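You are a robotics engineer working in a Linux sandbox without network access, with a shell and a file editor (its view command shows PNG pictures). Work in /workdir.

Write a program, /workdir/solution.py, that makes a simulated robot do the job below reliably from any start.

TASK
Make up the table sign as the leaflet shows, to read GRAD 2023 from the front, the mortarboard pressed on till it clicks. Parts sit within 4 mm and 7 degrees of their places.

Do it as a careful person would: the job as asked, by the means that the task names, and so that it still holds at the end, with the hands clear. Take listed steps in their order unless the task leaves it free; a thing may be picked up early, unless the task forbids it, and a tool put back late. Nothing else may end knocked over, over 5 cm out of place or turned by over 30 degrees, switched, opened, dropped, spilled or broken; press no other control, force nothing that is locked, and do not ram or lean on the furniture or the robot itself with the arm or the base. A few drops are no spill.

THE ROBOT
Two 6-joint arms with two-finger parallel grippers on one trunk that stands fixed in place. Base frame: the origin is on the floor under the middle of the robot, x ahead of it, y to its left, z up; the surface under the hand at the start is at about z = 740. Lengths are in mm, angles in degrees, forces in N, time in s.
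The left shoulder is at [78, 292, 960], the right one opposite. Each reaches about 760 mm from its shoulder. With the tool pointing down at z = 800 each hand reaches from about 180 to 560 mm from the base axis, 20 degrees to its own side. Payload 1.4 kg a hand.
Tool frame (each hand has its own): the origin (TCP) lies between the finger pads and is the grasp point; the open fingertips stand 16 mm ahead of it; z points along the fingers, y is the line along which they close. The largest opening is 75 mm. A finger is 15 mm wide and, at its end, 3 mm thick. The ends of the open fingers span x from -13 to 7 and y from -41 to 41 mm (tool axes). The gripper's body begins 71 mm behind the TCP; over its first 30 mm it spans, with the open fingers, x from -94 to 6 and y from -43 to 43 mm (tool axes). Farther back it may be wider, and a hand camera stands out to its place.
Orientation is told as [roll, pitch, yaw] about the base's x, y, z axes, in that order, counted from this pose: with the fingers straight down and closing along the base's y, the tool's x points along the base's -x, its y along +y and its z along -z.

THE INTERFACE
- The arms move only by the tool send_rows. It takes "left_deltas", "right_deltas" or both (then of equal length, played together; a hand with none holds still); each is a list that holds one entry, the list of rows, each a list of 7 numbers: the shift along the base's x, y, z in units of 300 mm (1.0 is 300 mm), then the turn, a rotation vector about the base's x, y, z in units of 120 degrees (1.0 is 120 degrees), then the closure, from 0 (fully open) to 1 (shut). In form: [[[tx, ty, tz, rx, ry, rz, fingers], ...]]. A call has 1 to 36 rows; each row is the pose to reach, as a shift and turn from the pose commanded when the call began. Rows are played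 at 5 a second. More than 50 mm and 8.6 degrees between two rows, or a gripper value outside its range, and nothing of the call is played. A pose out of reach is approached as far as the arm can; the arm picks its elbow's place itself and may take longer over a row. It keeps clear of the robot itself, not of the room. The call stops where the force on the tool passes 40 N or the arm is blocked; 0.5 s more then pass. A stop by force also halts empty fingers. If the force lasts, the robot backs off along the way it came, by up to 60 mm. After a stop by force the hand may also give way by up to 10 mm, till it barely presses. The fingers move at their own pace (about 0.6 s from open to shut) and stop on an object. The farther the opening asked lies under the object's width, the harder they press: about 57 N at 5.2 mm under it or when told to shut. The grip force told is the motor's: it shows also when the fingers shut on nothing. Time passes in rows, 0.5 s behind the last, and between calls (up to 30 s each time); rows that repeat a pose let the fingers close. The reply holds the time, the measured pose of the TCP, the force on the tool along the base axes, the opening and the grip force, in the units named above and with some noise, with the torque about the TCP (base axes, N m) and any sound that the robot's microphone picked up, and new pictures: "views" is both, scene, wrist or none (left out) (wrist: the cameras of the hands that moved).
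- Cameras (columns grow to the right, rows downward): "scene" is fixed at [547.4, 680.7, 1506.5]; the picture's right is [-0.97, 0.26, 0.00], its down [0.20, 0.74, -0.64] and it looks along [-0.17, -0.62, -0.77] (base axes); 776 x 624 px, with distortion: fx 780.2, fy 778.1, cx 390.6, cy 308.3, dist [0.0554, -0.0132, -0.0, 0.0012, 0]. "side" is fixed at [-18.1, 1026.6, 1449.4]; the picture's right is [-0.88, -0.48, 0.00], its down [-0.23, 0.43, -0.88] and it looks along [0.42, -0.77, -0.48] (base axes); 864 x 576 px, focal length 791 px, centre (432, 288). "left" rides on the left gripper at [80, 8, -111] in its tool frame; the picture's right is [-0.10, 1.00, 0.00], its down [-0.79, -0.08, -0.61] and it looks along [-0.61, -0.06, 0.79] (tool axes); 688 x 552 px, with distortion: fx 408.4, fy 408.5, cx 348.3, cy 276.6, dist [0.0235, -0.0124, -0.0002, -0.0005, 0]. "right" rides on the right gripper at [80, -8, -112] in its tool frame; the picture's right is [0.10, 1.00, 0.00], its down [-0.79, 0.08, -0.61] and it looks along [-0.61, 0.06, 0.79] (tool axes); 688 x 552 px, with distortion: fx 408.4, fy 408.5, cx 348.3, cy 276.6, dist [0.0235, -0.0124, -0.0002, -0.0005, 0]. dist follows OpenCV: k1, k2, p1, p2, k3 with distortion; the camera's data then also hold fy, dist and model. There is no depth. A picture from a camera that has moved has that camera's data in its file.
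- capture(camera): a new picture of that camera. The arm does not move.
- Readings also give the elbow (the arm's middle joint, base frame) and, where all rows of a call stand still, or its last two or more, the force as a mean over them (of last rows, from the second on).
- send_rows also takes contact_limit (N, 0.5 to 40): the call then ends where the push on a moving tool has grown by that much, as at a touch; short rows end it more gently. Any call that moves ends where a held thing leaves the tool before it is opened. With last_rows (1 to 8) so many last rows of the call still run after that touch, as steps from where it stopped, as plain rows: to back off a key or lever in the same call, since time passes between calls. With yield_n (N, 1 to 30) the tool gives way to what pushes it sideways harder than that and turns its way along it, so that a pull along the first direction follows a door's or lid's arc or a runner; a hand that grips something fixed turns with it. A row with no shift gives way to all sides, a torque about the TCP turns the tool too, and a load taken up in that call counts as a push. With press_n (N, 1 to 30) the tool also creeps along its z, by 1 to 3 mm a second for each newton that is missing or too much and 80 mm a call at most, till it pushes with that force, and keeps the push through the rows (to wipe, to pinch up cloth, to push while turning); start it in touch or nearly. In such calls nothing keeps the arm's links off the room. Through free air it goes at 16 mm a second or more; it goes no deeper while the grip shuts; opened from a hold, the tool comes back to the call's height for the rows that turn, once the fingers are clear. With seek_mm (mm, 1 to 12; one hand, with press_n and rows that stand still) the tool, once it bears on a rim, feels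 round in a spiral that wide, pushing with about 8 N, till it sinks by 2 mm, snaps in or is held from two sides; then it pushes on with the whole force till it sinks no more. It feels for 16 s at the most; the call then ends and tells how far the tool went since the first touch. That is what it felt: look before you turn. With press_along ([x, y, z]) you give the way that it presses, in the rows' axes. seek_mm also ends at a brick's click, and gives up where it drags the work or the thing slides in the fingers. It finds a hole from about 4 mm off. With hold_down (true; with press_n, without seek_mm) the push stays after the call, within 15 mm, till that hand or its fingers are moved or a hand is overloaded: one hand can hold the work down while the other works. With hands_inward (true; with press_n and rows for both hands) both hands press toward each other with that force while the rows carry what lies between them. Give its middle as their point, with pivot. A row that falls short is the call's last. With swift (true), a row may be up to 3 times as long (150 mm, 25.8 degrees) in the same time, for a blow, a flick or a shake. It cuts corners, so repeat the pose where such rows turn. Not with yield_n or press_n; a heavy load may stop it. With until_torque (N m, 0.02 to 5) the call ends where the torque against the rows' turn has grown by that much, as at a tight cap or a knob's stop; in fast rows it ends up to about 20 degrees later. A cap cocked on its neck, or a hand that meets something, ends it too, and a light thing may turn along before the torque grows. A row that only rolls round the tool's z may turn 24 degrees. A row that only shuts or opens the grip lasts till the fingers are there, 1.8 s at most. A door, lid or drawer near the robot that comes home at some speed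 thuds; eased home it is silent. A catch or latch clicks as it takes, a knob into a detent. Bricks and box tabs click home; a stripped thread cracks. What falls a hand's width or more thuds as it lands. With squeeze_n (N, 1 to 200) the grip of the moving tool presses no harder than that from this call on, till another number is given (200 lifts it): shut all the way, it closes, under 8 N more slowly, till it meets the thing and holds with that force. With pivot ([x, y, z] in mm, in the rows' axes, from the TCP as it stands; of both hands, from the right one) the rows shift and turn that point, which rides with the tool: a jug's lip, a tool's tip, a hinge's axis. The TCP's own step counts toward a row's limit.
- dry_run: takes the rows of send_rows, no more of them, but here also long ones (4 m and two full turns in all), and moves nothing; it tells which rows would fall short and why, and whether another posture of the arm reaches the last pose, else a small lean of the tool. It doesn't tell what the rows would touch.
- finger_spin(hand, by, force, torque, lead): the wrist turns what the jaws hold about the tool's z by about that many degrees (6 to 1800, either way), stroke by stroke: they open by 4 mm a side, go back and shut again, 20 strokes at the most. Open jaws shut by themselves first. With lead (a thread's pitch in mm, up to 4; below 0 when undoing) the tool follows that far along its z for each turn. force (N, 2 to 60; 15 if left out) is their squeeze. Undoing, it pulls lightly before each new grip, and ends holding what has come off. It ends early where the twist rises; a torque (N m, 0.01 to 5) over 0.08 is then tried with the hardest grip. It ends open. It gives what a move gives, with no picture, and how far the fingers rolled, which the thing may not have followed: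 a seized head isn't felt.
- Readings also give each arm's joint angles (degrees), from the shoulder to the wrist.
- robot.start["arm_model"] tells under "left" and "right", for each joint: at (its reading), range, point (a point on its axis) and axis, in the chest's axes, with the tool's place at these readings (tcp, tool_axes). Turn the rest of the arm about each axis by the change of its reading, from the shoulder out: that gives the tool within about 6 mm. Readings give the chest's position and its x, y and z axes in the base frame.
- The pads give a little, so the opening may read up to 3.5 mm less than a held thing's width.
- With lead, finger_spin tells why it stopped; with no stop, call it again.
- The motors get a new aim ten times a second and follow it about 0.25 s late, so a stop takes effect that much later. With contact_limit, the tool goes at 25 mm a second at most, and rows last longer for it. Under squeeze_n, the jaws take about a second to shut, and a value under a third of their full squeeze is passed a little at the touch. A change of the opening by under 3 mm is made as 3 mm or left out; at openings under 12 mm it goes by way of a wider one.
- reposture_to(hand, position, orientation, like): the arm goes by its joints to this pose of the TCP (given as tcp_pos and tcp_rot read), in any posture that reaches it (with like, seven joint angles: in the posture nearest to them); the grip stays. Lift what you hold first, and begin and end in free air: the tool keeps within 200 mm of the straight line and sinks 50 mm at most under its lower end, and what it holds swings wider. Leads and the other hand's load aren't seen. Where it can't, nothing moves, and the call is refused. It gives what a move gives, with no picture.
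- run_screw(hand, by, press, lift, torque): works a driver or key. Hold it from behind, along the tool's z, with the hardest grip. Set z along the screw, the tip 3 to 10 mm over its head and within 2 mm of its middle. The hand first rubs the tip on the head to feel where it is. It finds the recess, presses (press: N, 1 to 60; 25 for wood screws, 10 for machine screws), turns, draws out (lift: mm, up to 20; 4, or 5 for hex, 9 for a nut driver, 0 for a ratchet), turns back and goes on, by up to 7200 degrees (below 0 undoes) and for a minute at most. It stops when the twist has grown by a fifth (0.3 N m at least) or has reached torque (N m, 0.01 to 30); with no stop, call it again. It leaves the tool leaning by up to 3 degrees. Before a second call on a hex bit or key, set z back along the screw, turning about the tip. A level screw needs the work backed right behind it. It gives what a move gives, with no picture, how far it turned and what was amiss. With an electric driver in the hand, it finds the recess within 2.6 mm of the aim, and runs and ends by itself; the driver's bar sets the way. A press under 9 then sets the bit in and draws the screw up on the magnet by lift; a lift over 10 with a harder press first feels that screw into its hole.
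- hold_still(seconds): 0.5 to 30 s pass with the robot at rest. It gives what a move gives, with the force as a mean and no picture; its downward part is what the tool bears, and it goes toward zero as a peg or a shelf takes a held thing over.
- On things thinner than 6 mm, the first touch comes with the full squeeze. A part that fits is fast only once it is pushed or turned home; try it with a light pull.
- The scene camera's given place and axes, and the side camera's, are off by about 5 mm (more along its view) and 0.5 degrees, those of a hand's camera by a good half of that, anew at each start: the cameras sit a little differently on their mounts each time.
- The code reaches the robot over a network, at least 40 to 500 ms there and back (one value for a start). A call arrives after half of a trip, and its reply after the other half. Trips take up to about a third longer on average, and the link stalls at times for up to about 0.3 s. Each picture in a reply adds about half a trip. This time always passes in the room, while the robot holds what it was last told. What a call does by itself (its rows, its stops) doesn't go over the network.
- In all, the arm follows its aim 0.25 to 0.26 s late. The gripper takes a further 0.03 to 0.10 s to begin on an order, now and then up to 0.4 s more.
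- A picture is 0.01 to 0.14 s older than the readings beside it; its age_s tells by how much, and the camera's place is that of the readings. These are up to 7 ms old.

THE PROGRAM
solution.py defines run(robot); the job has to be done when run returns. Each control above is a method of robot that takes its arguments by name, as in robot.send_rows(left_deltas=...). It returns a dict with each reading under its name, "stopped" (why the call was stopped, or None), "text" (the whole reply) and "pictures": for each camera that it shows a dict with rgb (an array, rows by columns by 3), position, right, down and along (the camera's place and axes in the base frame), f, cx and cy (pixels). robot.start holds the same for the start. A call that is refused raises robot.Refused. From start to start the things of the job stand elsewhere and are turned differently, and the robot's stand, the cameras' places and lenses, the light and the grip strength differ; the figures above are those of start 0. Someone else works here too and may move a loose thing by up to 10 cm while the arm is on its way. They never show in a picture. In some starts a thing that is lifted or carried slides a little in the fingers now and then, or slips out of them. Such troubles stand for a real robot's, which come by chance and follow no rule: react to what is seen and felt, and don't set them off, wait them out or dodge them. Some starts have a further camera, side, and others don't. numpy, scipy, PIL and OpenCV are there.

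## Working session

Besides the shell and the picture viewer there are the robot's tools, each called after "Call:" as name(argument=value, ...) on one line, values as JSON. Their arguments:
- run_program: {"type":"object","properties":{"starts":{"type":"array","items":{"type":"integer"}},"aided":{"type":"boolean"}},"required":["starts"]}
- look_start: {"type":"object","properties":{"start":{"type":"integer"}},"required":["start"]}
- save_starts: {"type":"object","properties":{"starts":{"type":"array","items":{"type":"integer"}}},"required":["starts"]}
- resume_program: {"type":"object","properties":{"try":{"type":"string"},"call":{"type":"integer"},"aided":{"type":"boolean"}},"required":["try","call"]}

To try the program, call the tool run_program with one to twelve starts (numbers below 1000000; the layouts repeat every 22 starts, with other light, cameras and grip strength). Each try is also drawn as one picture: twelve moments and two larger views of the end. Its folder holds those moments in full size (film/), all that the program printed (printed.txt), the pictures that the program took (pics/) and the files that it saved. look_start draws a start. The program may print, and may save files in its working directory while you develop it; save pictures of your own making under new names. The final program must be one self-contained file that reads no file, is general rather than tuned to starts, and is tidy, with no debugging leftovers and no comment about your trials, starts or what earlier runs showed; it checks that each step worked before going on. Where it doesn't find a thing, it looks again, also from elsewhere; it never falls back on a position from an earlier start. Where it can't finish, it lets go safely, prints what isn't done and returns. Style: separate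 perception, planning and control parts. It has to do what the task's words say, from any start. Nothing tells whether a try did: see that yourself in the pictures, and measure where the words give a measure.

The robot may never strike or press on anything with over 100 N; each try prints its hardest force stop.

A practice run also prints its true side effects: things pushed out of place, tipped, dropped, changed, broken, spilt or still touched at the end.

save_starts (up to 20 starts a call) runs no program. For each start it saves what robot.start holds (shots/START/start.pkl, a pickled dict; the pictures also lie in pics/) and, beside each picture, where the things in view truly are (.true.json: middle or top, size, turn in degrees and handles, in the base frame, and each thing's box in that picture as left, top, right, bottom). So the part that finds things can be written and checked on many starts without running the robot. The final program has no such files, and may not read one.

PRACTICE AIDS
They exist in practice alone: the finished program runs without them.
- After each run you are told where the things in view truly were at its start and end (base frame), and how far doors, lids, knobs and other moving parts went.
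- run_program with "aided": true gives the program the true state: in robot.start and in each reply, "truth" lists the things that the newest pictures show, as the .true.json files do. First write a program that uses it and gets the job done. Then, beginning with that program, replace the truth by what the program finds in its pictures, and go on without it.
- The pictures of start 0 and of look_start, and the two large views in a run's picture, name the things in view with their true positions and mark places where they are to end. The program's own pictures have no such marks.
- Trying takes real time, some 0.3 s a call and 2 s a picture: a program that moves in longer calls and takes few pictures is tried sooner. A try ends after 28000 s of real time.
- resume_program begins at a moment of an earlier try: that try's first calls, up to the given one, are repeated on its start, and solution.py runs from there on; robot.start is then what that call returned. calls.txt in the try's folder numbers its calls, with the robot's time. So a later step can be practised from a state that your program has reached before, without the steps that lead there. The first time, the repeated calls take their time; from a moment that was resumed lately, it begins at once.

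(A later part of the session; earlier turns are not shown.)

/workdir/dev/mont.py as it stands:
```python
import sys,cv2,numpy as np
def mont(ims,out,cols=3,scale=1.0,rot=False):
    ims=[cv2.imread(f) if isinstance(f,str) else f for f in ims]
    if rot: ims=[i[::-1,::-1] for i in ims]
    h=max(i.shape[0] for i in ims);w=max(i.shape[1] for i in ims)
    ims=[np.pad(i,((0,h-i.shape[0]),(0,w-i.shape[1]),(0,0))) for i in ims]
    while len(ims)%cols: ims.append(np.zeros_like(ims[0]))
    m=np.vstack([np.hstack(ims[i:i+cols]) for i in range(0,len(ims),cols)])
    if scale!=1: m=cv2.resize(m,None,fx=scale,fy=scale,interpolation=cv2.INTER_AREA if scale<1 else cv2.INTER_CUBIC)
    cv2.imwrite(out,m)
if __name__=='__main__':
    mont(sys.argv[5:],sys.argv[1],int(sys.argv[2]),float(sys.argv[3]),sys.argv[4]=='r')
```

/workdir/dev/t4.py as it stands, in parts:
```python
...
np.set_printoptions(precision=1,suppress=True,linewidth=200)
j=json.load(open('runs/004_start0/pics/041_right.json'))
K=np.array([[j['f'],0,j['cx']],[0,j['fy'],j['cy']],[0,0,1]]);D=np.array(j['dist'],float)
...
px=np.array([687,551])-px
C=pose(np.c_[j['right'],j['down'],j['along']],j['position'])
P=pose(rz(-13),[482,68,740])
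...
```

View /workdir/dev/m.png

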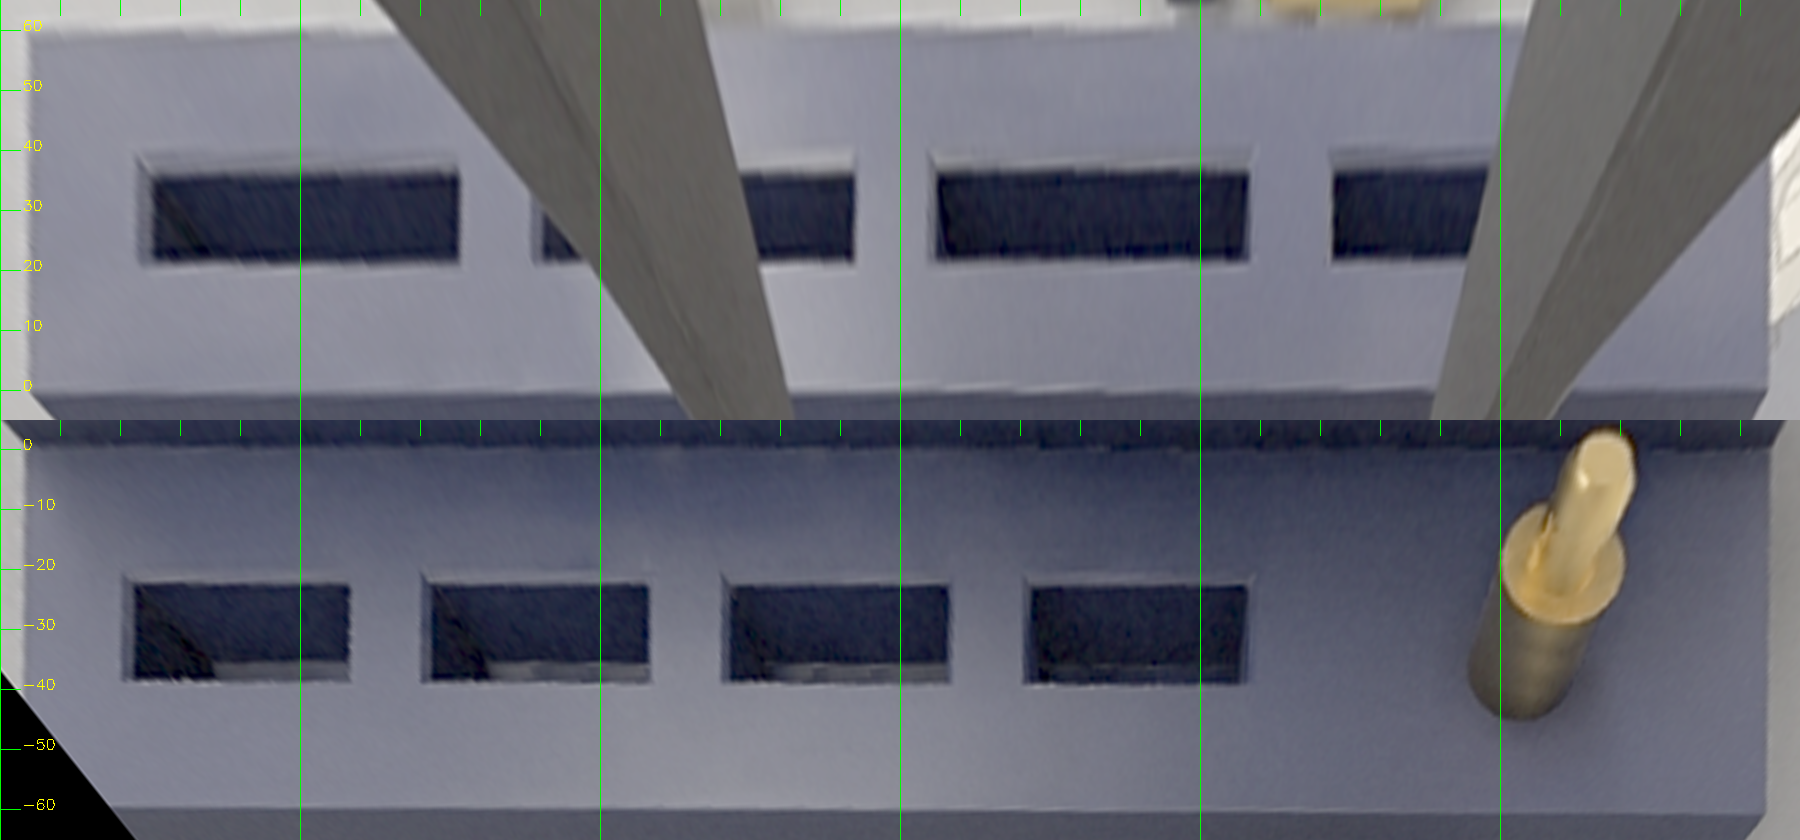

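```bash
mkdir -p /workdir/src; cd /workdir; cat > src/a_geometry.py <<'E'
"""Make up the GRAD 2023 table sign.

The plinth is slid round to face the robot. Each character is picked up by its foot, passed
to the other hand, which takes it by its faces, and stood in its slot. The mortarboard is set
on its peg and pressed home. Every reach is guided by the hand cameras.

Lengths are in mm, angles in degrees, and a pose is a 4 x 4 matrix in the base frame.
"""
import itertools

import cv2
import numpy as np
from scipy import ndimage
from scipy.spatial.transform import Rotation

# ======================================================================================
# Geometry
# ======================================================================================

HANDS = ("left", "right")
TABLE_Z = 740.0
RAD = np.pi / 180
X, Y, Z = np.eye(3)


def other(hand):
    return "right" if hand == "left" else "left"


def wrap(angle):
    return (angle + 180.0) % 360.0 - 180.0


def unit(v):
    return v / np.maximum(np.linalg.norm(v, axis=-1, keepdims=True), 1e-9)


def pose(rotation=None, position=(0.0, 0.0, 0.0)):
    T = np.eye(4)
    if rotation is not None:
        T[:3, :3] = rotation
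    T[:3, 3] = position
    return T


def shift(x=0.0, y=0.0, z=0.0):
    return pose(None, (x, y, z))


def turn(vector):
    """The pose that turns by a rotation vector."""
    return pose(cv2.Rodrigues(np.asarray(vector, float) * RAD)[0])


def rot_x(angle):
    return turn(X * angle)


def rot_y(angle):
    return turn(Y * angle)


def rot_z(angle):
    return turn(Z * angle)


def inverse(T):
    return pose(T[:3, :3].T, -T[:3, :3].T @ T[:3, 3])


def apply(T, points):
    return points @ T[:3, :3].T + T[:3, 3]


def rotation_vector(R):
    return Rotation.from_matrix(R[:3, :3]).as_rotvec() / RAD


def nudged(T, step):
    """T shifted by step[:3] and turned about its own origin by step[3:], in the outer axes."""
    return pose(turn(step[3:])[:3, :3] @ T[:3, :3], T[:3, 3] + step[:3])


def difference(T, start):
    """The step for which nudged(start, step) is T."""
    return np.r_[T[:3, 3] - start[:3, 3], rotation_vector(T[:3, :3] @ start[:3, :3].T)]


def apart(T, start):
    """The distance and the angle between two poses."""
    step = difference(T, start)
    return np.linalg.norm(step[:3]), np.linalg.norm(step[3:])


def between(start, end, share):
    return nudged(start, share * difference(end, start))


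def heading(v):
    return np.arctan2(v[1], v[0]) / RAD


def cross_matrix(v):
    return np.array([[0, -v[2], v[1]], [v[2], 0, -v[0]], [-v[1], v[0], 0.0]])


def lever(offset):
    """Maps a step about one point to the same step about a point that lies offset from it."""
    A = np.eye(6)
    A[:3, 3:] = -cross_matrix(offset) * RAD
    return A


def in_axes(T):
    """Maps a step given in the axes of T to the outer axes."""
    return np.kron(np.eye(2), T[:3, :3])


def box_distance(points, low, high):
    gap = np.maximum(np.asarray(low) - points, points - np.asarray(high))
    return np.linalg.norm(np.maximum(gap, 0), axis=-1) + np.minimum(gap.max(axis=-1), 0)


def cylinder_distance(points, centre, radius, low, high):
    """Distance to a cylinder that stands along z."""
    radial = np.hypot(points[..., 0] - centre[0], points[..., 1] - centre[1])
    return box_distance(np.stack([radial, points[..., 2]], -1), (-radius, low), (radius, high))


def circle(centre, radius, corners=20):
    angles = np.arange(corners) * 2 * np.pi / corners
    return np.c_[np.cos(angles), np.sin(angles)] * radius + centre


def rectangle(x0, y0, x1, y1):
    return np.array([(x0, y0), (x1, y0), (x1, y1), (x0, y1)], float)
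E
cat > dev/fitcore.py <<'E'
exec(open('/workdir/src/a_geometry.py').read())
GOLD, WHITE, NAVY, BLACK = range(4)
CREASE, FOLD, SMOOTH, PAINT = range(4)

def edge(a, b, normal, second_normal, colour, kind=CREASE, weight=1.0):
    return np.r_[a, b, normal, second_normal, colour, kind, weight]

def prism_edges(outline, low, high, colour, smooth=False, ends=(True, True)):
    """Edges of an outline (matter on its left) that is drawn out along z."""
    edges = []
    sides = np.roll(outline, -1, 0) - outline
    normals = np.c_[unit(sides[:, ::-1] * (1, -1)), np.zeros(len(sides))]
    for i, (a, side) in enumerate(zip(outline, sides)):
        for z, cap, wanted in ((low, -Z, ends[0]), (high, Z, ends[1])):
            if wanted:
                edges.append(edge(np.r_[a, z], np.r_[a + side, z], cap, normals[i], colour))
        convex = np.cross(normals[i - 1], normals[i])[2] > 0
        kind = SMOOTH if smooth else CREASE if convex else FOLD
        edges.append(edge(np.r_[a, low], np.r_[a, high], normals[i - 1], normals[i], colour, kind))
    return edges

def moved_edges(T, edges):
    edges = np.array(edges)
    R = T[:3, :3].T
    return list(np.c_[apply(T, edges[:, :3]), apply(T, edges[:, 3:6]), edges[:, 6:9] @ R, edges[:, 9:12] @ R, edges[:, 12:]])

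class Shape:
    def __init__(s,edges,distance,centre,radius): s.edges=np.array(edges);s.distance=distance;s.centre=np.array(centre,float);s.radius=radius

class Picture:
    def __init__(self, data):
        self.rgb = data["rgb"]
        self.height, self.width = self.rgb.shape[:2]
        self.focal = np.array([data["f"], data.get("fy", data["f"])])
        self.centre = np.array([data["cx"], data["cy"]])
        self.lens = np.asarray(data.get("dist", np.zeros(5)), float)
        u, _, vt = np.linalg.svd(np.c_[data["right"], data["down"], data["along"]])
        self.told = pose(u @ vt, data["position"])
        image = cv2.GaussianBlur(self.rgb.astype(np.float32), (0, 0), 0.7)
        dx, dy = (cv2.Scharr(image, -1, *axis, scale=1 / 32) for axis in ((1, 0), (0, 1)))
        level = (cv2.GaussianBlur(image.mean(2), (0, 0), 4.0) + 30.0) ** 2
        self.tensor = np.dstack([(dx * dx).mean(2), (dx * dy).mean(2), (dy * dy).mean(2)]) / level[..., None]
    def project(self, points):
        xy = points[..., :2] / np.maximum(points[..., 2:], 1.0)
        x, y = xy[..., 0], xy[..., 1]
        r2 = np.minimum(x * x + y * y, 2.0)
        k1, k2, p1, p2, k3 = self.lens
        radial = 1 + r2 * (k1 + r2 * (k2 + r2 * k3))
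        bent = np.stack([x * radial + 2 * p1 * x * y + p2 * (r2 + 2 * x * x),
                         y * radial + p1 * (r2 + 2 * y * y) + 2 * p2 * x * y], -1)
        return bent * self.focal + self.centre
    def shows(self, pixels, border=3):
        return ((pixels >= border) & (pixels < (self.width - 1 - border, self.height - 1 - border))).all(-1)

def sample(image, pixels, method=cv2.INTER_LINEAR):
    return cv2.remap(image, pixels.astype(np.float32), None, method, borderMode=cv2.BORDER_REPLICATE)

def hidden(points, eye, shape, T, margin):
    local = apply(inverse(T), points); ray = apply(inverse(T), eye) - local
    length = np.linalg.norm(ray, axis=1); ray /= length[:, None]
    middle = ((shape.centre - local) * ray).sum(1)
    half2 = shape.radius ** 2 - ((local + middle[:, None] * ray - shape.centre) ** 2).sum(1)
    half = np.sqrt(np.maximum(half2, 0))
    t, end = np.maximum(middle - half, 1.5), np.minimum(middle + half, length)
    result = np.zeros(len(points), bool)
    live = np.flatnonzero((half2 > 0) & (t < end))
    for k in range(40):
        if not len(live): break
        gap = shape.distance(local[live] + t[live, None] * ray[live]) - margin
        result[live[gap < 0]] = True
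        t[live] += np.maximum(gap, 1.0 + 0.1 * k)
        live = live[(gap >= 0) & (t[live] < end[live])]
    return result

def edge_samples(pic, shape, T, spacing=4.0, others=()):
    """T: shape in camera frame"""
    E = shape.edges
    eye = inverse(T)[:3, 3]
    ends = pic.project(apply(T, E[:, :6].reshape(-1, 2, 3)))
    length = np.minimum(np.linalg.norm(ends[:, 1] - ends[:, 0], axis=1), 1500)
    count = np.round(length / spacing).astype(int)
    index = np.repeat(np.arange(len(E)), count)
    share = np.concatenate([(np.arange(n) + 0.5) / n for n in count if n])
    e = E[index]
    points = e[:, :3] + share[:, None] * (e[:, 3:6] - e[:, :3])
    view = unit(eye - points)
    first, second = (e[:, 6:9] * view).sum(1), (e[:, 9:12] * view).sum(1)
    both = np.minimum(first, second) > 0
    kind = e[:, 13]
    keep = np.where(kind == FOLD, both, np.maximum(first, second) > 0) & ~((kind == SMOOTH) & both)
    cam = apply(T, points)
    keep &= (cam[:, 2] > 30) & pic.shows(pic.project(cam))
    keep[keep] = ~hidden(points[keep], eye, shape, np.eye(4), -0.3)
    for sh, To, m in others:
        keep[keep] = ~hidden(cam[keep], np.zeros(3), sh, To, m)
    return index[keep], share[keep]

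def geometry(pic, E, T, index, share):
    e = E[index]
    cam = apply(T, e[:, :3] + share[:, None] * (e[:, 3:6] - e[:, :3]))
    px = pic.project(cam)
    t = unit(pic.project(cam + 0.5 * unit(e[:, 3:6] - e[:, :3]) @ T[:3, :3].T) - px)
    return px, t[:, ::-1] * (1, -1)

def strength(pic, px, n, offsets):
    J = sample(pic.tensor, px[:, None] + offsets[None, :, None] * n[:, None], cv2.INTER_CUBIC)
    across = J[..., 0] * n[:, :1] ** 2 + 2 * J[..., 1] * n[:, :1] * n[:, 1:] + J[..., 2] * n[:, 1:] ** 2
    along = J[..., 0] + J[..., 2] - across
    return np.sqrt(np.maximum(across, 0)), np.sqrt(np.maximum(along, 0))

def match(pic, px, n, w):
    off = np.arange(-w - 0.5, w + 0.51, 0.5)
    g, t = strength(pic, px, n, off)
    peak = (g[:, 1:-1] > g[:, :-2]) & (g[:, 1:-1] >= g[:, 2:]) & (g[:, 1:-1] > 2.5 * t[:, 1:-1]) & (g[:, 1:-1] > 0.015)
    sc = peak * np.sqrt(g[:, 1:-1]) * np.exp(-0.5 * (off[1:-1] / (0.6 * w)) ** 2)
    k = sc.argmax(1) + 1; i = np.arange(len(k))
    a, b, c = g[i, k - 1], g[i, k], g[i, k + 1]
    s = off[k] + 0.25 * (a - c) / np.minimum(a - 2 * b + c, -1e-9)
    return sc.max(1) > 0, s, b

import json
def load(f):
    j=json.load(open(f[:-4]+'.json'));j['rgb']=cv2.imread(f)[...,::-1].copy();return Picture(j)

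def overlay(pic,px,ok=None,scale=2,gamma=0.6,im=None):
    if im is None:
        im=(255*(pic.rgb[...,::-1]/255.)**gamma).astype(np.uint8)
        im=cv2.resize(im,None,fx=scale,fy=scale,interpolation=cv2.INTER_CUBIC)
    for i,p in enumerate(px):
        c=(0,255,0) if ok is None or ok[i] else (0,0,255)
        cv2.circle(im,tuple(np.round(((p+0.5)*scale-0.5)*16).astype(int)),14,c,-1,cv2.LINE_AA,4)
    return im

def bundle(build,x0,views,windows=(6,4,3,2,1.5,1.5),sig=None,verbose=True,spacing=4.0):
    """views: list of [pic,T,others]; refines model params x and poses"""
    from scipy.optimize import least_squares
    x=np.array(x0,float);nx=len(x);sig=np.ones(nx) if sig is None else np.array(sig,float)
    for w in windows:
        sh=build(x);dE=[build(x+0.01*np.eye(nx)[k]).edges for k in range(nx)]
        N=nx+6*len(views);H=np.zeros((N,N));g=np.zeros(N);res=[]
        for v,(pic,T,oth) in enumerate(views):
            idx,share=edge_samples(pic,sh,T,spacing,oth)
            px,n=geometry(pic,sh.edges,T,idx,share)
            ok,s,b=match(pic,px,n,w)
            J=np.zeros((len(px),N))
            for k in range(nx): J[:,k]=((geometry(pic,dE[k],T,idx,share)[0]-px)*n).sum(1)/0.01
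            for k in range(6): J[:,nx+6*v+k]=((geometry(pic,sh.edges,nudged(T,np.eye(6)[k]*0.01),idx,share)[0]-px)*n).sum(1)/0.01
            wt=ok*(b/(b+0.03))/(1+(s/(0.35*w))**2)
            H+=J.T@(J*wt[:,None]);g+=J.T@(s*wt);res.append((ok.mean(),np.sqrt(np.median(s[ok]**2))))
        H[np.arange(nx),np.arange(nx)]+=0.3/sig**2;g[:nx]+=0.3*(np.array(x0)-x)/sig**2
        H+=1e-3*np.eye(N)
        d=np.linalg.solve(H,g);x+=d[:nx]
        for v in range(len(views)): views[v][1]=nudged(views[v][1],d[nx+6*v:nx+6*v+6])
    if verbose: print(np.round(res,2).tolist())
    return x

def coarse(pic,sh,T,sd,w=40,others=(),seed=0):
    rng=np.random.default_rng(seed)
    for w,blur in ((w,3),(w//2,2),(8,1)):
        idx,share=edge_samples(pic,sh,T,8,others)
        px,n=geometry(pic,sh.edges,T,idx,share)
        off=np.arange(-w,w+1.)
        g,t=strength(pic,px,n,off);g=np.maximum(g-1.5*t,0);S=g/(g+0.03)
        S=ndimage.gaussian_filter1d(ndimage.maximum_filter1d(S,blur,axis=1),blur*0.7,axis=1);S[:,[0,-1]]=S.mean()
        J=np.stack([((geometry(pic,sh.edges,nudged(T,np.eye(6)[k]*0.01),idx,share)[0]-px)*n).sum(1)/0.01 for k in range(6)],1)
        m=np.zeros(6);C=sd.copy() if sd.ndim==2 else np.diag(sd**2.)
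        for it in range(6):
            D=rng.multivariate_normal(m,C,2000)
            sc=S[np.arange(len(S)),np.clip(np.round(D@J.T)+w,0,2*w).astype(int)].mean(1)
            top=D[np.argsort(-sc)[:40]];m=top.mean(0);C=np.cov(top.T)*1.3+1e-4*np.eye(6)
        T=nudged(T,top[0]);sd=sd*(0.25 if sd.ndim==2 else 0.5)
    return T
E
cat > dev/fit_plinth.py <<'E'
exec(open('/workdir/dev/fitcore.py').read())
import sys,pickle;sys.path.insert(0,'dev')
from mont import mont
np.set_printoptions(precision=2,suppress=True,linewidth=200)
def plinth(x):
    h1,d,lp,ly,n0,npitch,ny,cl,ch,dep,px,py,pr,ph,qr,qh,D,H=x
    prof=np.array([(-D,0),(D,0),(D,H),(d,H),(d,h1),(-D,h1)])
    E=moved_edges(pose(np.c_[Y,Z,X]),prism_edges(prof,-145,145,NAVY))
    slots=[((i-1.5)*lp,ly,H,26) for i in range(4)]+[(n0+i*npitch,ny,h1,18) for i in range(4)]
    for cx,cy,z,w in slots:
        for grow,zz,n1,n2,kind in ((cl+ch,z,0,1,CREASE),(cl,z-ch,1,2,CREASE)):
            r=rectangle(cx-w-grow,cy-8-grow,cx+w+grow,cy+8+grow)
            for a,b,nn in zip(r,np.roll(r,-1,0),(Y,-X,-Y,X)):
                ns=(Z,unit(Z+nn),nn)
                E.append(edge(np.r_[a,zz],np.r_[b,zz],ns[n1],ns[n2],NAVY,kind))
        r=rectangle(cx-w-cl,cy-8-cl,cx+w+cl,cy+8+cl)
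        for a,b,nn in zip(r,np.roll(r,-1,0),(Y,-X,-Y,X)):
            E.append(edge(np.r_[a,z-dep],np.r_[b,z-dep],Z,nn,NAVY,FOLD))
    E+=prism_edges(circle((px,py),pr),h1,h1+ph,GOLD,True)
    E+=prism_edges(circle((px,py),qr,12),h1+ph,h1+ph+qh,GOLD,True,(False,False))
    E+=prism_edges(circle((px,py),qr-1.5,8),h1+ph+qh,h1+ph+qh+1.5,GOLD,True,(False,True))
    def dist(p):
        s=np.minimum(box_distance(p,(-145,-D,0),(145,D,h1)),box_distance(p,(-145,d,0),(145,D,H)))
        for cx,cy,z,w in slots:
            s=np.maximum(s,-box_distance(p,(cx-w-cl,cy-8-cl,z-dep),(cx+w+cl,cy+8+cl,z+5)))
        return np.minimum(s,np.minimum(cylinder_distance(p,(px,py),pr,h1,h1+ph),cylinder_distance(p,(px,py),qr-0.5,h1,h1+ph+qh)))
    return Shape(E,dist,(0,0,39),165)
x0=[23,0,66,30,-110,50,-30,0.5,1.2,15,104,-35,9.5,18,5,12,60,78]
if __name__=='__main__':
  views=[]
  for f,P in [(f'runs/004_start0/pics/{n}.png',pose(rot_z(-13)[:3,:3],[482,68,740])) for n in ('014_left','016_left','041_right','043_right','045_right','000_left')]+[(f'runs/005_start0/pics/{n}.png',pose(rot_z(-10)[:3,:3],[477,122,740])) for n in ('047_right','054_left','057_left')]:
    pic=load(f);T=inverse(pic.told)@P
    A=lever(T[:3,3]-[0,0,-60]);C=A@np.diag(np.array([6,6,6,2,2,2.])**2)@A.T
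    T=coarse(pic,plinth(x0),T,C)
    views.append([pic,T,()])
  x=bundle(plinth,x0,views,(4,3,2,2,1.5,1.5,1.2,1.2,1.2));print(x)
  ims=[]
  for pic,T,_ in views:
    sh=plinth(x);px,n=geometry(pic,sh.edges,T,*edge_samples(pic,sh,T));ims.append(overlay(pic,px,match(pic,px,n,1)[0]))
  mont(ims,'dev/m.png',3,0.45,True);mont([ims[1][::-1,::-1][600:,:900],ims[3][::-1,::-1][600:,400:1300]],'dev/m2.png',2)
E
time python3 dev/fit_plinth.py
```

```text
[[0.79, 0.24], [0.88, 0.15], [0.82, 0.15], [0.84, 0.17], [0.89, 0.18], [0.7, 0.21], [0.45, 0.14], [0.89, 0.29], [0.74, 0.32]]
[  21.99    0.03   66.23   30.09 -109.35   50.13  -29.73    0.25    0.97   14.75  104.28  -35.96    9.11   16.13    5.14   11.74   59.94   76.2 ]
real	0m5.821s
user	0m10.320s
sys	0m0.264s
```

View /workdir/dev/m2.png

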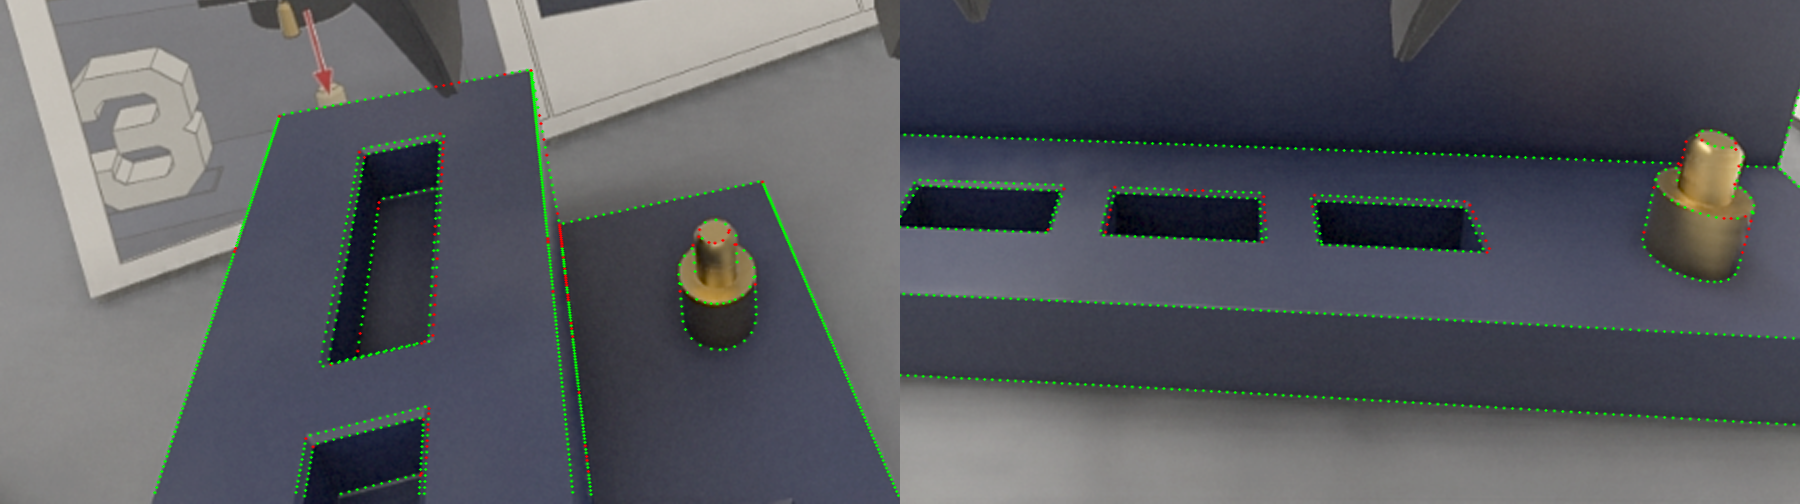

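```bash
cd /workdir; cat > dev/t5.py <<'E'
exec(open('/workdir/dev/fitcore.py').read())
import sys;sys.path.insert(0,'dev')
from mont import mont
tr={'G':(671,-337,-71),'R':(591,206,-89),'A':(563,-223,-84),'D':(630,311,-104),'2':(471,231,-109),'0':(441,313,-62),'3':(358,-300,-63)}
out=[]
for k,f in (('G','028_right'),('R','002_left'),('A','031_right'),('D','007_left'),('2','017_left'),('0','012_left'),('3','023_right')):
    pic=load(f'runs/005_start0/pics/{f}.png');x,y,a=tr[k]
    P=shift(x,y,756)@rot_z(a)
    s=5
    gx,gy=np.meshgrid(np.arange(-70,70,1/s),np.arange(80,-80,-1/s))
    u=pic.project(apply(inverse(pic.told)@P,np.dstack([gx,gy,0*gx])))
    o=sample(pic.rgb[...,::-1].copy(),u,cv2.INTER_CUBIC)
    f=o.astype(float);m=(f[...,2]>1.5*f[...,0]+20) if k in 'GRAD' else f.min(2)>170
    lab,n=ndimage.label(m);c=min(range(1,n+1),key=lambda i:1e9 if (lab==i).sum()<5000 else np.hypot(*(np.array(ndimage.center_of_mass(lab==i))-[400,350])))
    ys,xs=np.nonzero(lab==c);cx=(xs.min()+xs.max())//2;top=max(ys.min()-25,0)
    o=o[top:top+520,max(cx-175,0):max(cx-175,0)+350].copy()
    for g in range(0,520,50): cv2.line(o,(0,g+25),(350,g+25),(0,160,0),1)
    for g in range(25,350,50): cv2.line(o,(g,0),(g,520),(0,160,0),1)
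    out.append(o)
mont(out,'dev/m.png',4,1.3)
E
python3 dev/t5.py
```

```text
(no output)
```

View /workdir/dev/m.png

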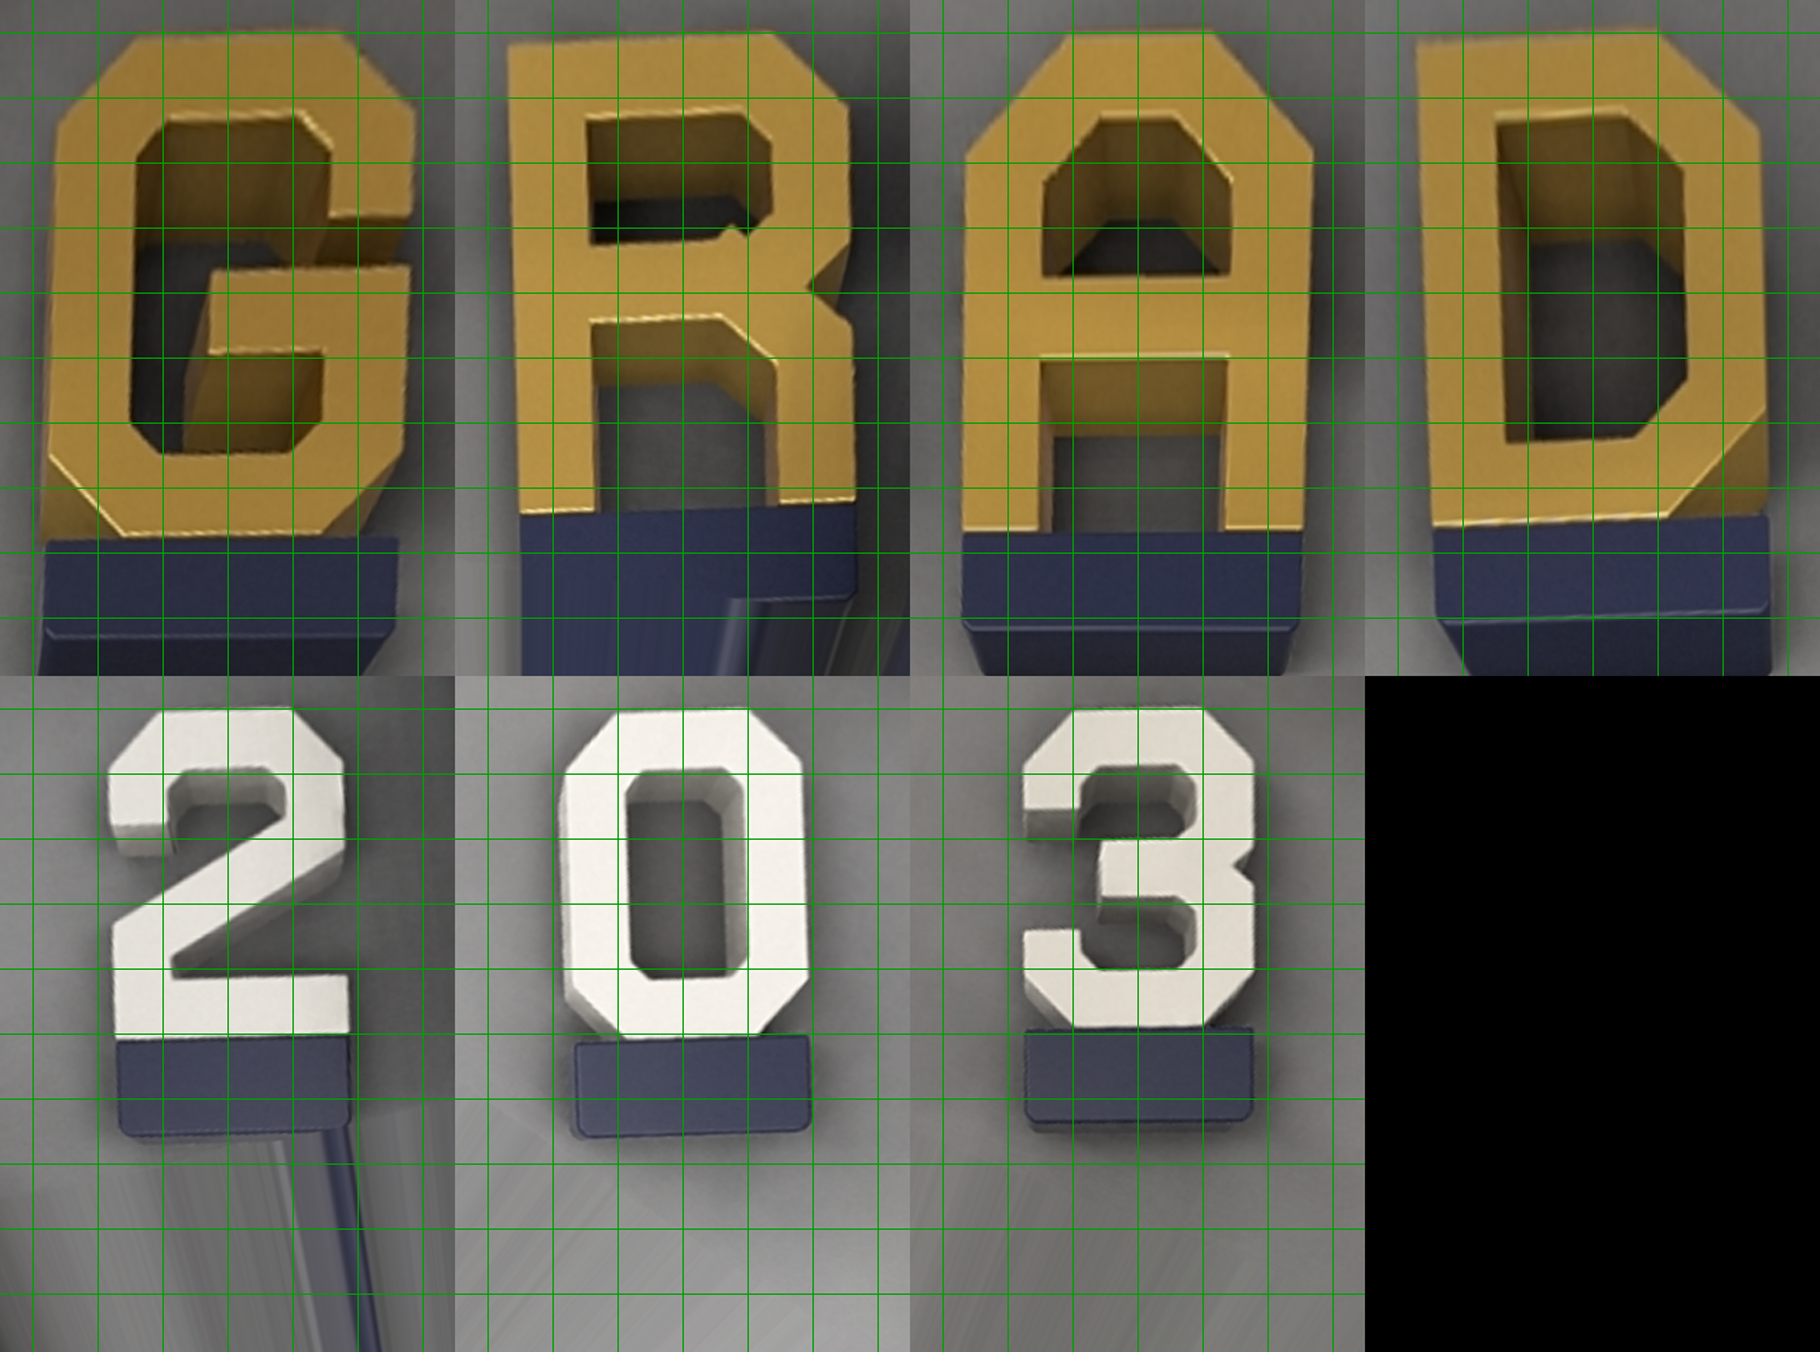

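```bash
cd /workdir; cat > dev/fit_glyph.py <<'E'
exec(open('/workdir/dev/fitcore.py').read())
import sys,glob,pickle;sys.path.insert(0,'dev')
from mont import mont
np.set_printoptions(precision=2,suppress=True,linewidth=200)
G={'G':[[(-14.5,15),(14.5,15),(26,26.5),(26,53),(-3,53),(-3,41),(14,41),(14,31.5),(9.5,27),(-9.5,27),(-14,31.5),(-14,70.5),(-9.5,75),(9.5,75),(14,70.5),(14,61),(26,61),(26,75.5),(14.5,87),(-14.5,87),(-26,75.5),(-26,26.5)]],
'R':[[(-26,15),(-14,15),(-14,44),(6,44),(14,37),(14,15),(26,15),(26,42),(19.5,48),(26,54.5),(26,75.5),(14.5,87),(-26,87)],[(-14,56),(-14,75),(9.5,75),(14,70.5),(14,60),(10,56)]],
'A':[[(-26,15),(-14,15),(-14,40),(14,40),(14,15),(26,15),(26,70),(10.5,87),(-10.5,87),(-26,70)],[(-14,52),(-14,65.5),(-5.5,75),(5.5,75),(14,65.5),(14,52)]],
'D':[[(-26,15),(10.5,15),(26,30.5),(26,71.5),(10.5,87),(-26,87)],[(-14,27),(-14,75),(5.5,75),(14,66.5),(14,35.5),(5.5,27)]],
'2':[[(-18,15),(18,15),(18,24),(-9,24),(-9,27),(18,43),(18,57),(10,65),(-10,65),(-18,57),(-18,47.5),(-9,47.5),(-9,53),(-6,56),(6,56),(9,53),(9,48),(-18,32.5)]],
'0':[[(-10,15),(10,15),(18,23.5),(18,56.5),(10,65),(-10,65),(-18,56.5),(-18,23.5)],[(-9,27),(-9,53),(-6,56),(6,56),(9,53),(9,27),(6,24),(-6,24)]],
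'3':[[(-10,15),(10,15),(18,23.5),(18,37.5),(15,40),(18,43),(18,57),(10,65),(-10,65),(-18,57),(-18,49.5),(-9,49.5),(-9,53),(-6,56),(6,56),(9,53),(9,47.5),(6,44.5),(-6,44.5),(-6,35.5),(6,35.5),(9,32.5),(9,27),(6,24),(-6,24),(-9,27),(-9,30),(-18,30),(-18,23.5)]]}
def glyph(k):
    w=26 if k in 'GRAD' else 18;H=87 if w==26 else 65
    x0=np.r_[np.concatenate(G[k]).ravel(),8,15,w]
    fix=np.isin(abs(x0),(w,w-12 if w==26 else w-9,15,H));sig=np.where(fix,0.003,0.7);sig[-3:]=0.5
    m=np.zeros((500,400),np.uint8)
    foot=lambda w,f:np.array([(-w+1.5,0),(w-1.5,0),(w,1.5),(w,f),(-w,f),(-w,1.5)])
    cv2.fillPoly(m,[np.round((np.array(o)+(50,15))*4).astype(np.int32) for o in G[k]],1);cv2.fillPoly(m,[np.round((foot(w,15)+(50,15))*4).astype(np.int32)],1)
    sd=(ndimage.distance_transform_edt(1-m)-ndimage.distance_transform_edt(m)+m)/4
    def dist(p):
        a=ndimage.map_coordinates(sd,[(p[:,2]+15)*4,(p[:,0]+50)*4],order=1,mode='nearest');b=abs(p[:,1])-8
        return np.hypot(np.maximum(a,0),np.maximum(b,0))+np.minimum(np.maximum(a,b),0)
    def build(x):
        E=[];i=0
        for o in G[k]:
            E+=prism_edges(x[i:i+2*len(o)].reshape(-1,2),-x[-3],x[-3],GOLD);i+=2*len(o)
        E+=prism_edges(foot(x[-1],x[-2]),-x[-3],x[-3],NAVY)
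        return Shape(moved_edges(rot_x(90),E),dist,(0,0,H/2),H*0.6)
    return build,x0,sig,H
def cap(x):
    w,t,top,r,br,bh,tl=x
    E=prism_edges(rectangle(-w,-w,w,w),top-t,top,BLACK)+prism_edges(circle((0,0),r),0,top-t,BLACK,True,(True,False))+prism_edges(circle((0,0),br,10),top,top+bh,GOLD,True)
    E+=prism_edges(rectangle(-0.9,-w-1,0.9,-br),top,top+1.6,GOLD,False,(False,True))
    return Shape(E,lambda p:np.minimum(box_distance(p,(-w,-w,top-t),(w,w,top)),cylinder_distance(p,(0,0),r,0,top)),(0,0,11),42)
tr=[('G',671,-337,-71),('R',591,206,-89),('A',563,-223,-84),('D',630,311,-104),('2',471,231,-109),('2',575,-154,-87),('0',441,313,-62),('3',358,-300,-63),('c',516,-78,167)]
files=[f for f in sorted(glob.glob('runs/00[45]_start0/pics/*.png')) if '000_' not in f]
pics=[load(f) for f in files];ims=[]
for k in sys.argv[1]:
    if k=='c': build,x0,sig,H=cap,[27,3,20,15,4.5,2,0],[.01,1,2,3,1,1,1],0
    else: build,x0,sig,H=glyph(k)
    views=[]
    for kk,x,y,a in tr:
        if kk!=k: continue
        P=shift(x,y,748)@rot_z(a)@rot_x(-90)@shift(0,0,-H/2) if k!='c' else shift(x,y,740)@rot_z(a)
        for pic in pics:
            T=inverse(pic.told)@P;c=apply(T,build(x0).centre);u=pic.project(c)
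            if not (40<c[2]<(260 if k!='c' else 300) and 40<u[0]<650 and 30<u[1]<(215 if k!='c' else 330)): continue
            A=lever(T[:3,3]-[0,0,-60]);C=A@np.diag(np.array([6,6,6,2,2,2.])**2)@A.T
            best=[]
            for seed in range(3):
                T1=coarse(pic,build(x0),T,C,seed=seed);px,n=geometry(pic,build(x0).edges,T1,*edge_samples(pic,build(x0),T1))
                best.append((match(pic,px,n,1.5)[0].mean(),T1))
            sc,T1=max(best,key=lambda b:b[0])
            if sc>(0.6 if k!='c' else 0.5): views.append([pic,T1,()])
    if k=='c': bundle(build,x0,views,(8,6,4),sig=sig,spacing=3)
    x=bundle(build,x0,views,(3,2,2,1.5,1.5,1.2,1.2),sig=sig,spacing=3)
    print(k,len(views),np.round(x,1).tolist())
    for pic,T,_ in views[:2 if k!='c' else 5]:
        sh=build(x);px,n=geometry(pic,sh.edges,T,*edge_samples(pic,sh,T));im=overlay(pic,px,match(pic,px,n,1)[0])
        c=np.clip(px.mean(0)*2,200,(1176,904)).astype(int);ims.append(im[c[1]-200:c[1]+200,c[0]-200:c[0]+200])
mont(ims,'dev/m.png',5,0.9,True)
E
time python3 dev/fit_glyph.py GRAD203c
```

```text
[[0.87, 0.12], [0.83, 0.12], [0.88, 0.13], [0.88, 0.13], [0.87, 0.11]]
G 5 [-14.6, 15.0, 14.4, 15.0, 26.0, 26.9, 26.0, 53.4, -2.7, 53.4, -2.8, 41.3, 14.0, 41.2, 14.0, 31.5, 9.6, 26.9, -9.4, 27.0, -14.0, 31.8, -14.0, 70.7, -9.1, 74.9, 9.3, 74.7, 14.0, 70.3, 14.0, 60.4, 26.0, 60.6, 26.0, 75.1, 14.4, 87.0, -14.5, 87.0, -26.0, 75.0, -26.0, 26.8, 7.6, 14.9, 25.9]
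[[0.9, 0.17], [0.85, 0.16], [0.92, 0.17], [0.9, 0.11], [0.88, 0.18]]
R 5 [-26.0, 15.0, -14.0, 15.0, -14.0, 43.8, 5.7, 43.7, 14.0, 36.2, 14.0, 15.0, 26.0, 15.0, 26.0, 41.6, 18.9, 48.1, 26.0, 54.6, 26.0, 75.2, 14.6, 87.0, -26.0, 87.0, -14.0, 55.8, -14.0, 75.0, 9.5, 74.9, 14.0, 70.1, 14.0, 59.6, 9.9, 55.8, 7.7, 14.9, 26.0]
[[0.87, 0.13], [0.89, 0.11], [0.89, 0.1], [0.91, 0.2], [0.93, 0.16], [0.91, 0.12]]
A 6 [-26.0, 15.0, -14.0, 15.0, -14.0, 40.2, 14.0, 40.1, 14.0, 15.0, 26.0, 15.0, 26.0, 70.1, 10.7, 87.0, -10.7, 87.0, -26.0, 70.1, -14.0, 52.2, -14.0, 65.8, -5.4, 75.1, 5.3, 74.9, 14.0, 65.5, 14.0, 52.1, 7.6, 14.8, 25.9]
[[0.93, 0.14], [0.93, 0.12], [0.95, 0.11], [0.92, 0.12], [0.94, 0.14]]
D 5 [-26.0, 15.0, 10.6, 15.0, 26.0, 30.4, 26.0, 71.5, 10.4, 87.0, -26.0, 87.0, -14.0, 27.0, -14.0, 74.8, 5.6, 74.8, 14.0, 66.7, 14.0, 35.4, 5.6, 27.0, 7.6, 14.9, 25.9]
[[0.91, 0.13], [0.88, 0.11], [0.89, 0.12], [0.9, 0.09], [0.93, 0.16], [0.87, 0.16], [0.81, 0.13], [0.86, 0.13], [0.79, 0.1], [0.84, 0.11], [0.88, 0.13], [0.8, 0.13], [0.87, 0.11]]
2 13 [-18.0, 15.0, 18.0, 15.0, 18.0, 24.0, -9.0, 24.0, -9.0, 27.6, 18.0, 43.2, 18.0, 56.6, 10.0, 65.0, -10.0, 65.0, -18.0, 56.6, -18.0, 47.8, -9.0, 47.8, -9.0, 53.2, -6.1, 56.0, 6.1, 56.0, 9.0, 53.1, 9.0, 48.4, -18.0, 32.8, 7.6, 15.0, 17.9]
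[[0.92, 0.11], [0.9, 0.1], [0.9, 0.07]]
0 3 [-9.9, 15.0, 10.0, 15.0, 18.0, 23.4, 18.0, 56.5, 10.0, 65.0, -10.1, 65.0, -18.0, 56.5, -18.0, 23.5, -9.0, 27.1, -9.0, 53.1, -6.2, 56.0, 6.1, 56.0, 9.0, 53.0, 9.0, 26.9, 6.2, 24.0, -6.1, 24.1, 7.6, 15.0, 18.0]
[[0.88, 0.1], [0.86, 0.11], [0.84, 0.1]]
3 3 [-9.9, 15.0, 10.0, 15.0, 18.0, 23.5, 18.0, 37.0, 15.0, 39.9, 18.0, 43.1, 18.0, 56.5, 10.0, 65.0, -10.0, 65.0, -18.0, 56.5, -18.0, 49.5, -9.0, 49.5, -9.0, 53.1, -6.1, 56.1, 6.1, 56.0, 9.0, 53.1, 9.0, 47.1, 6.0, 44.5, -5.8, 44.5, -6.0, 35.5, 6.0, 35.5, 9.0, 33.0, 9.0, 27.0, 6.1, 24.0, -6.1, 24.0, -9.0, 27.0, -9.0, 30.5, -18.0, 30.5, -18.0, 23.5, 7.6, 15.0, 18.1]
[[0.95, 0.29], [0.97, 0.27], [0.92, 0.29], [0.87, 0.2], [0.96, 0.38], [0.96, 0.45]]
[[0.7, 0.1], [0.74, 0.09], [0.68, 0.11], [0.69, 0.1], [0.78, 0.1], [0.78, 0.06]]
c 6 [27.0, 0.0, 20.5, 14.3, 4.3, 2.2, 0.0]
real	0m16.877s
user	0m29.674s
sys	0m0.408s
```

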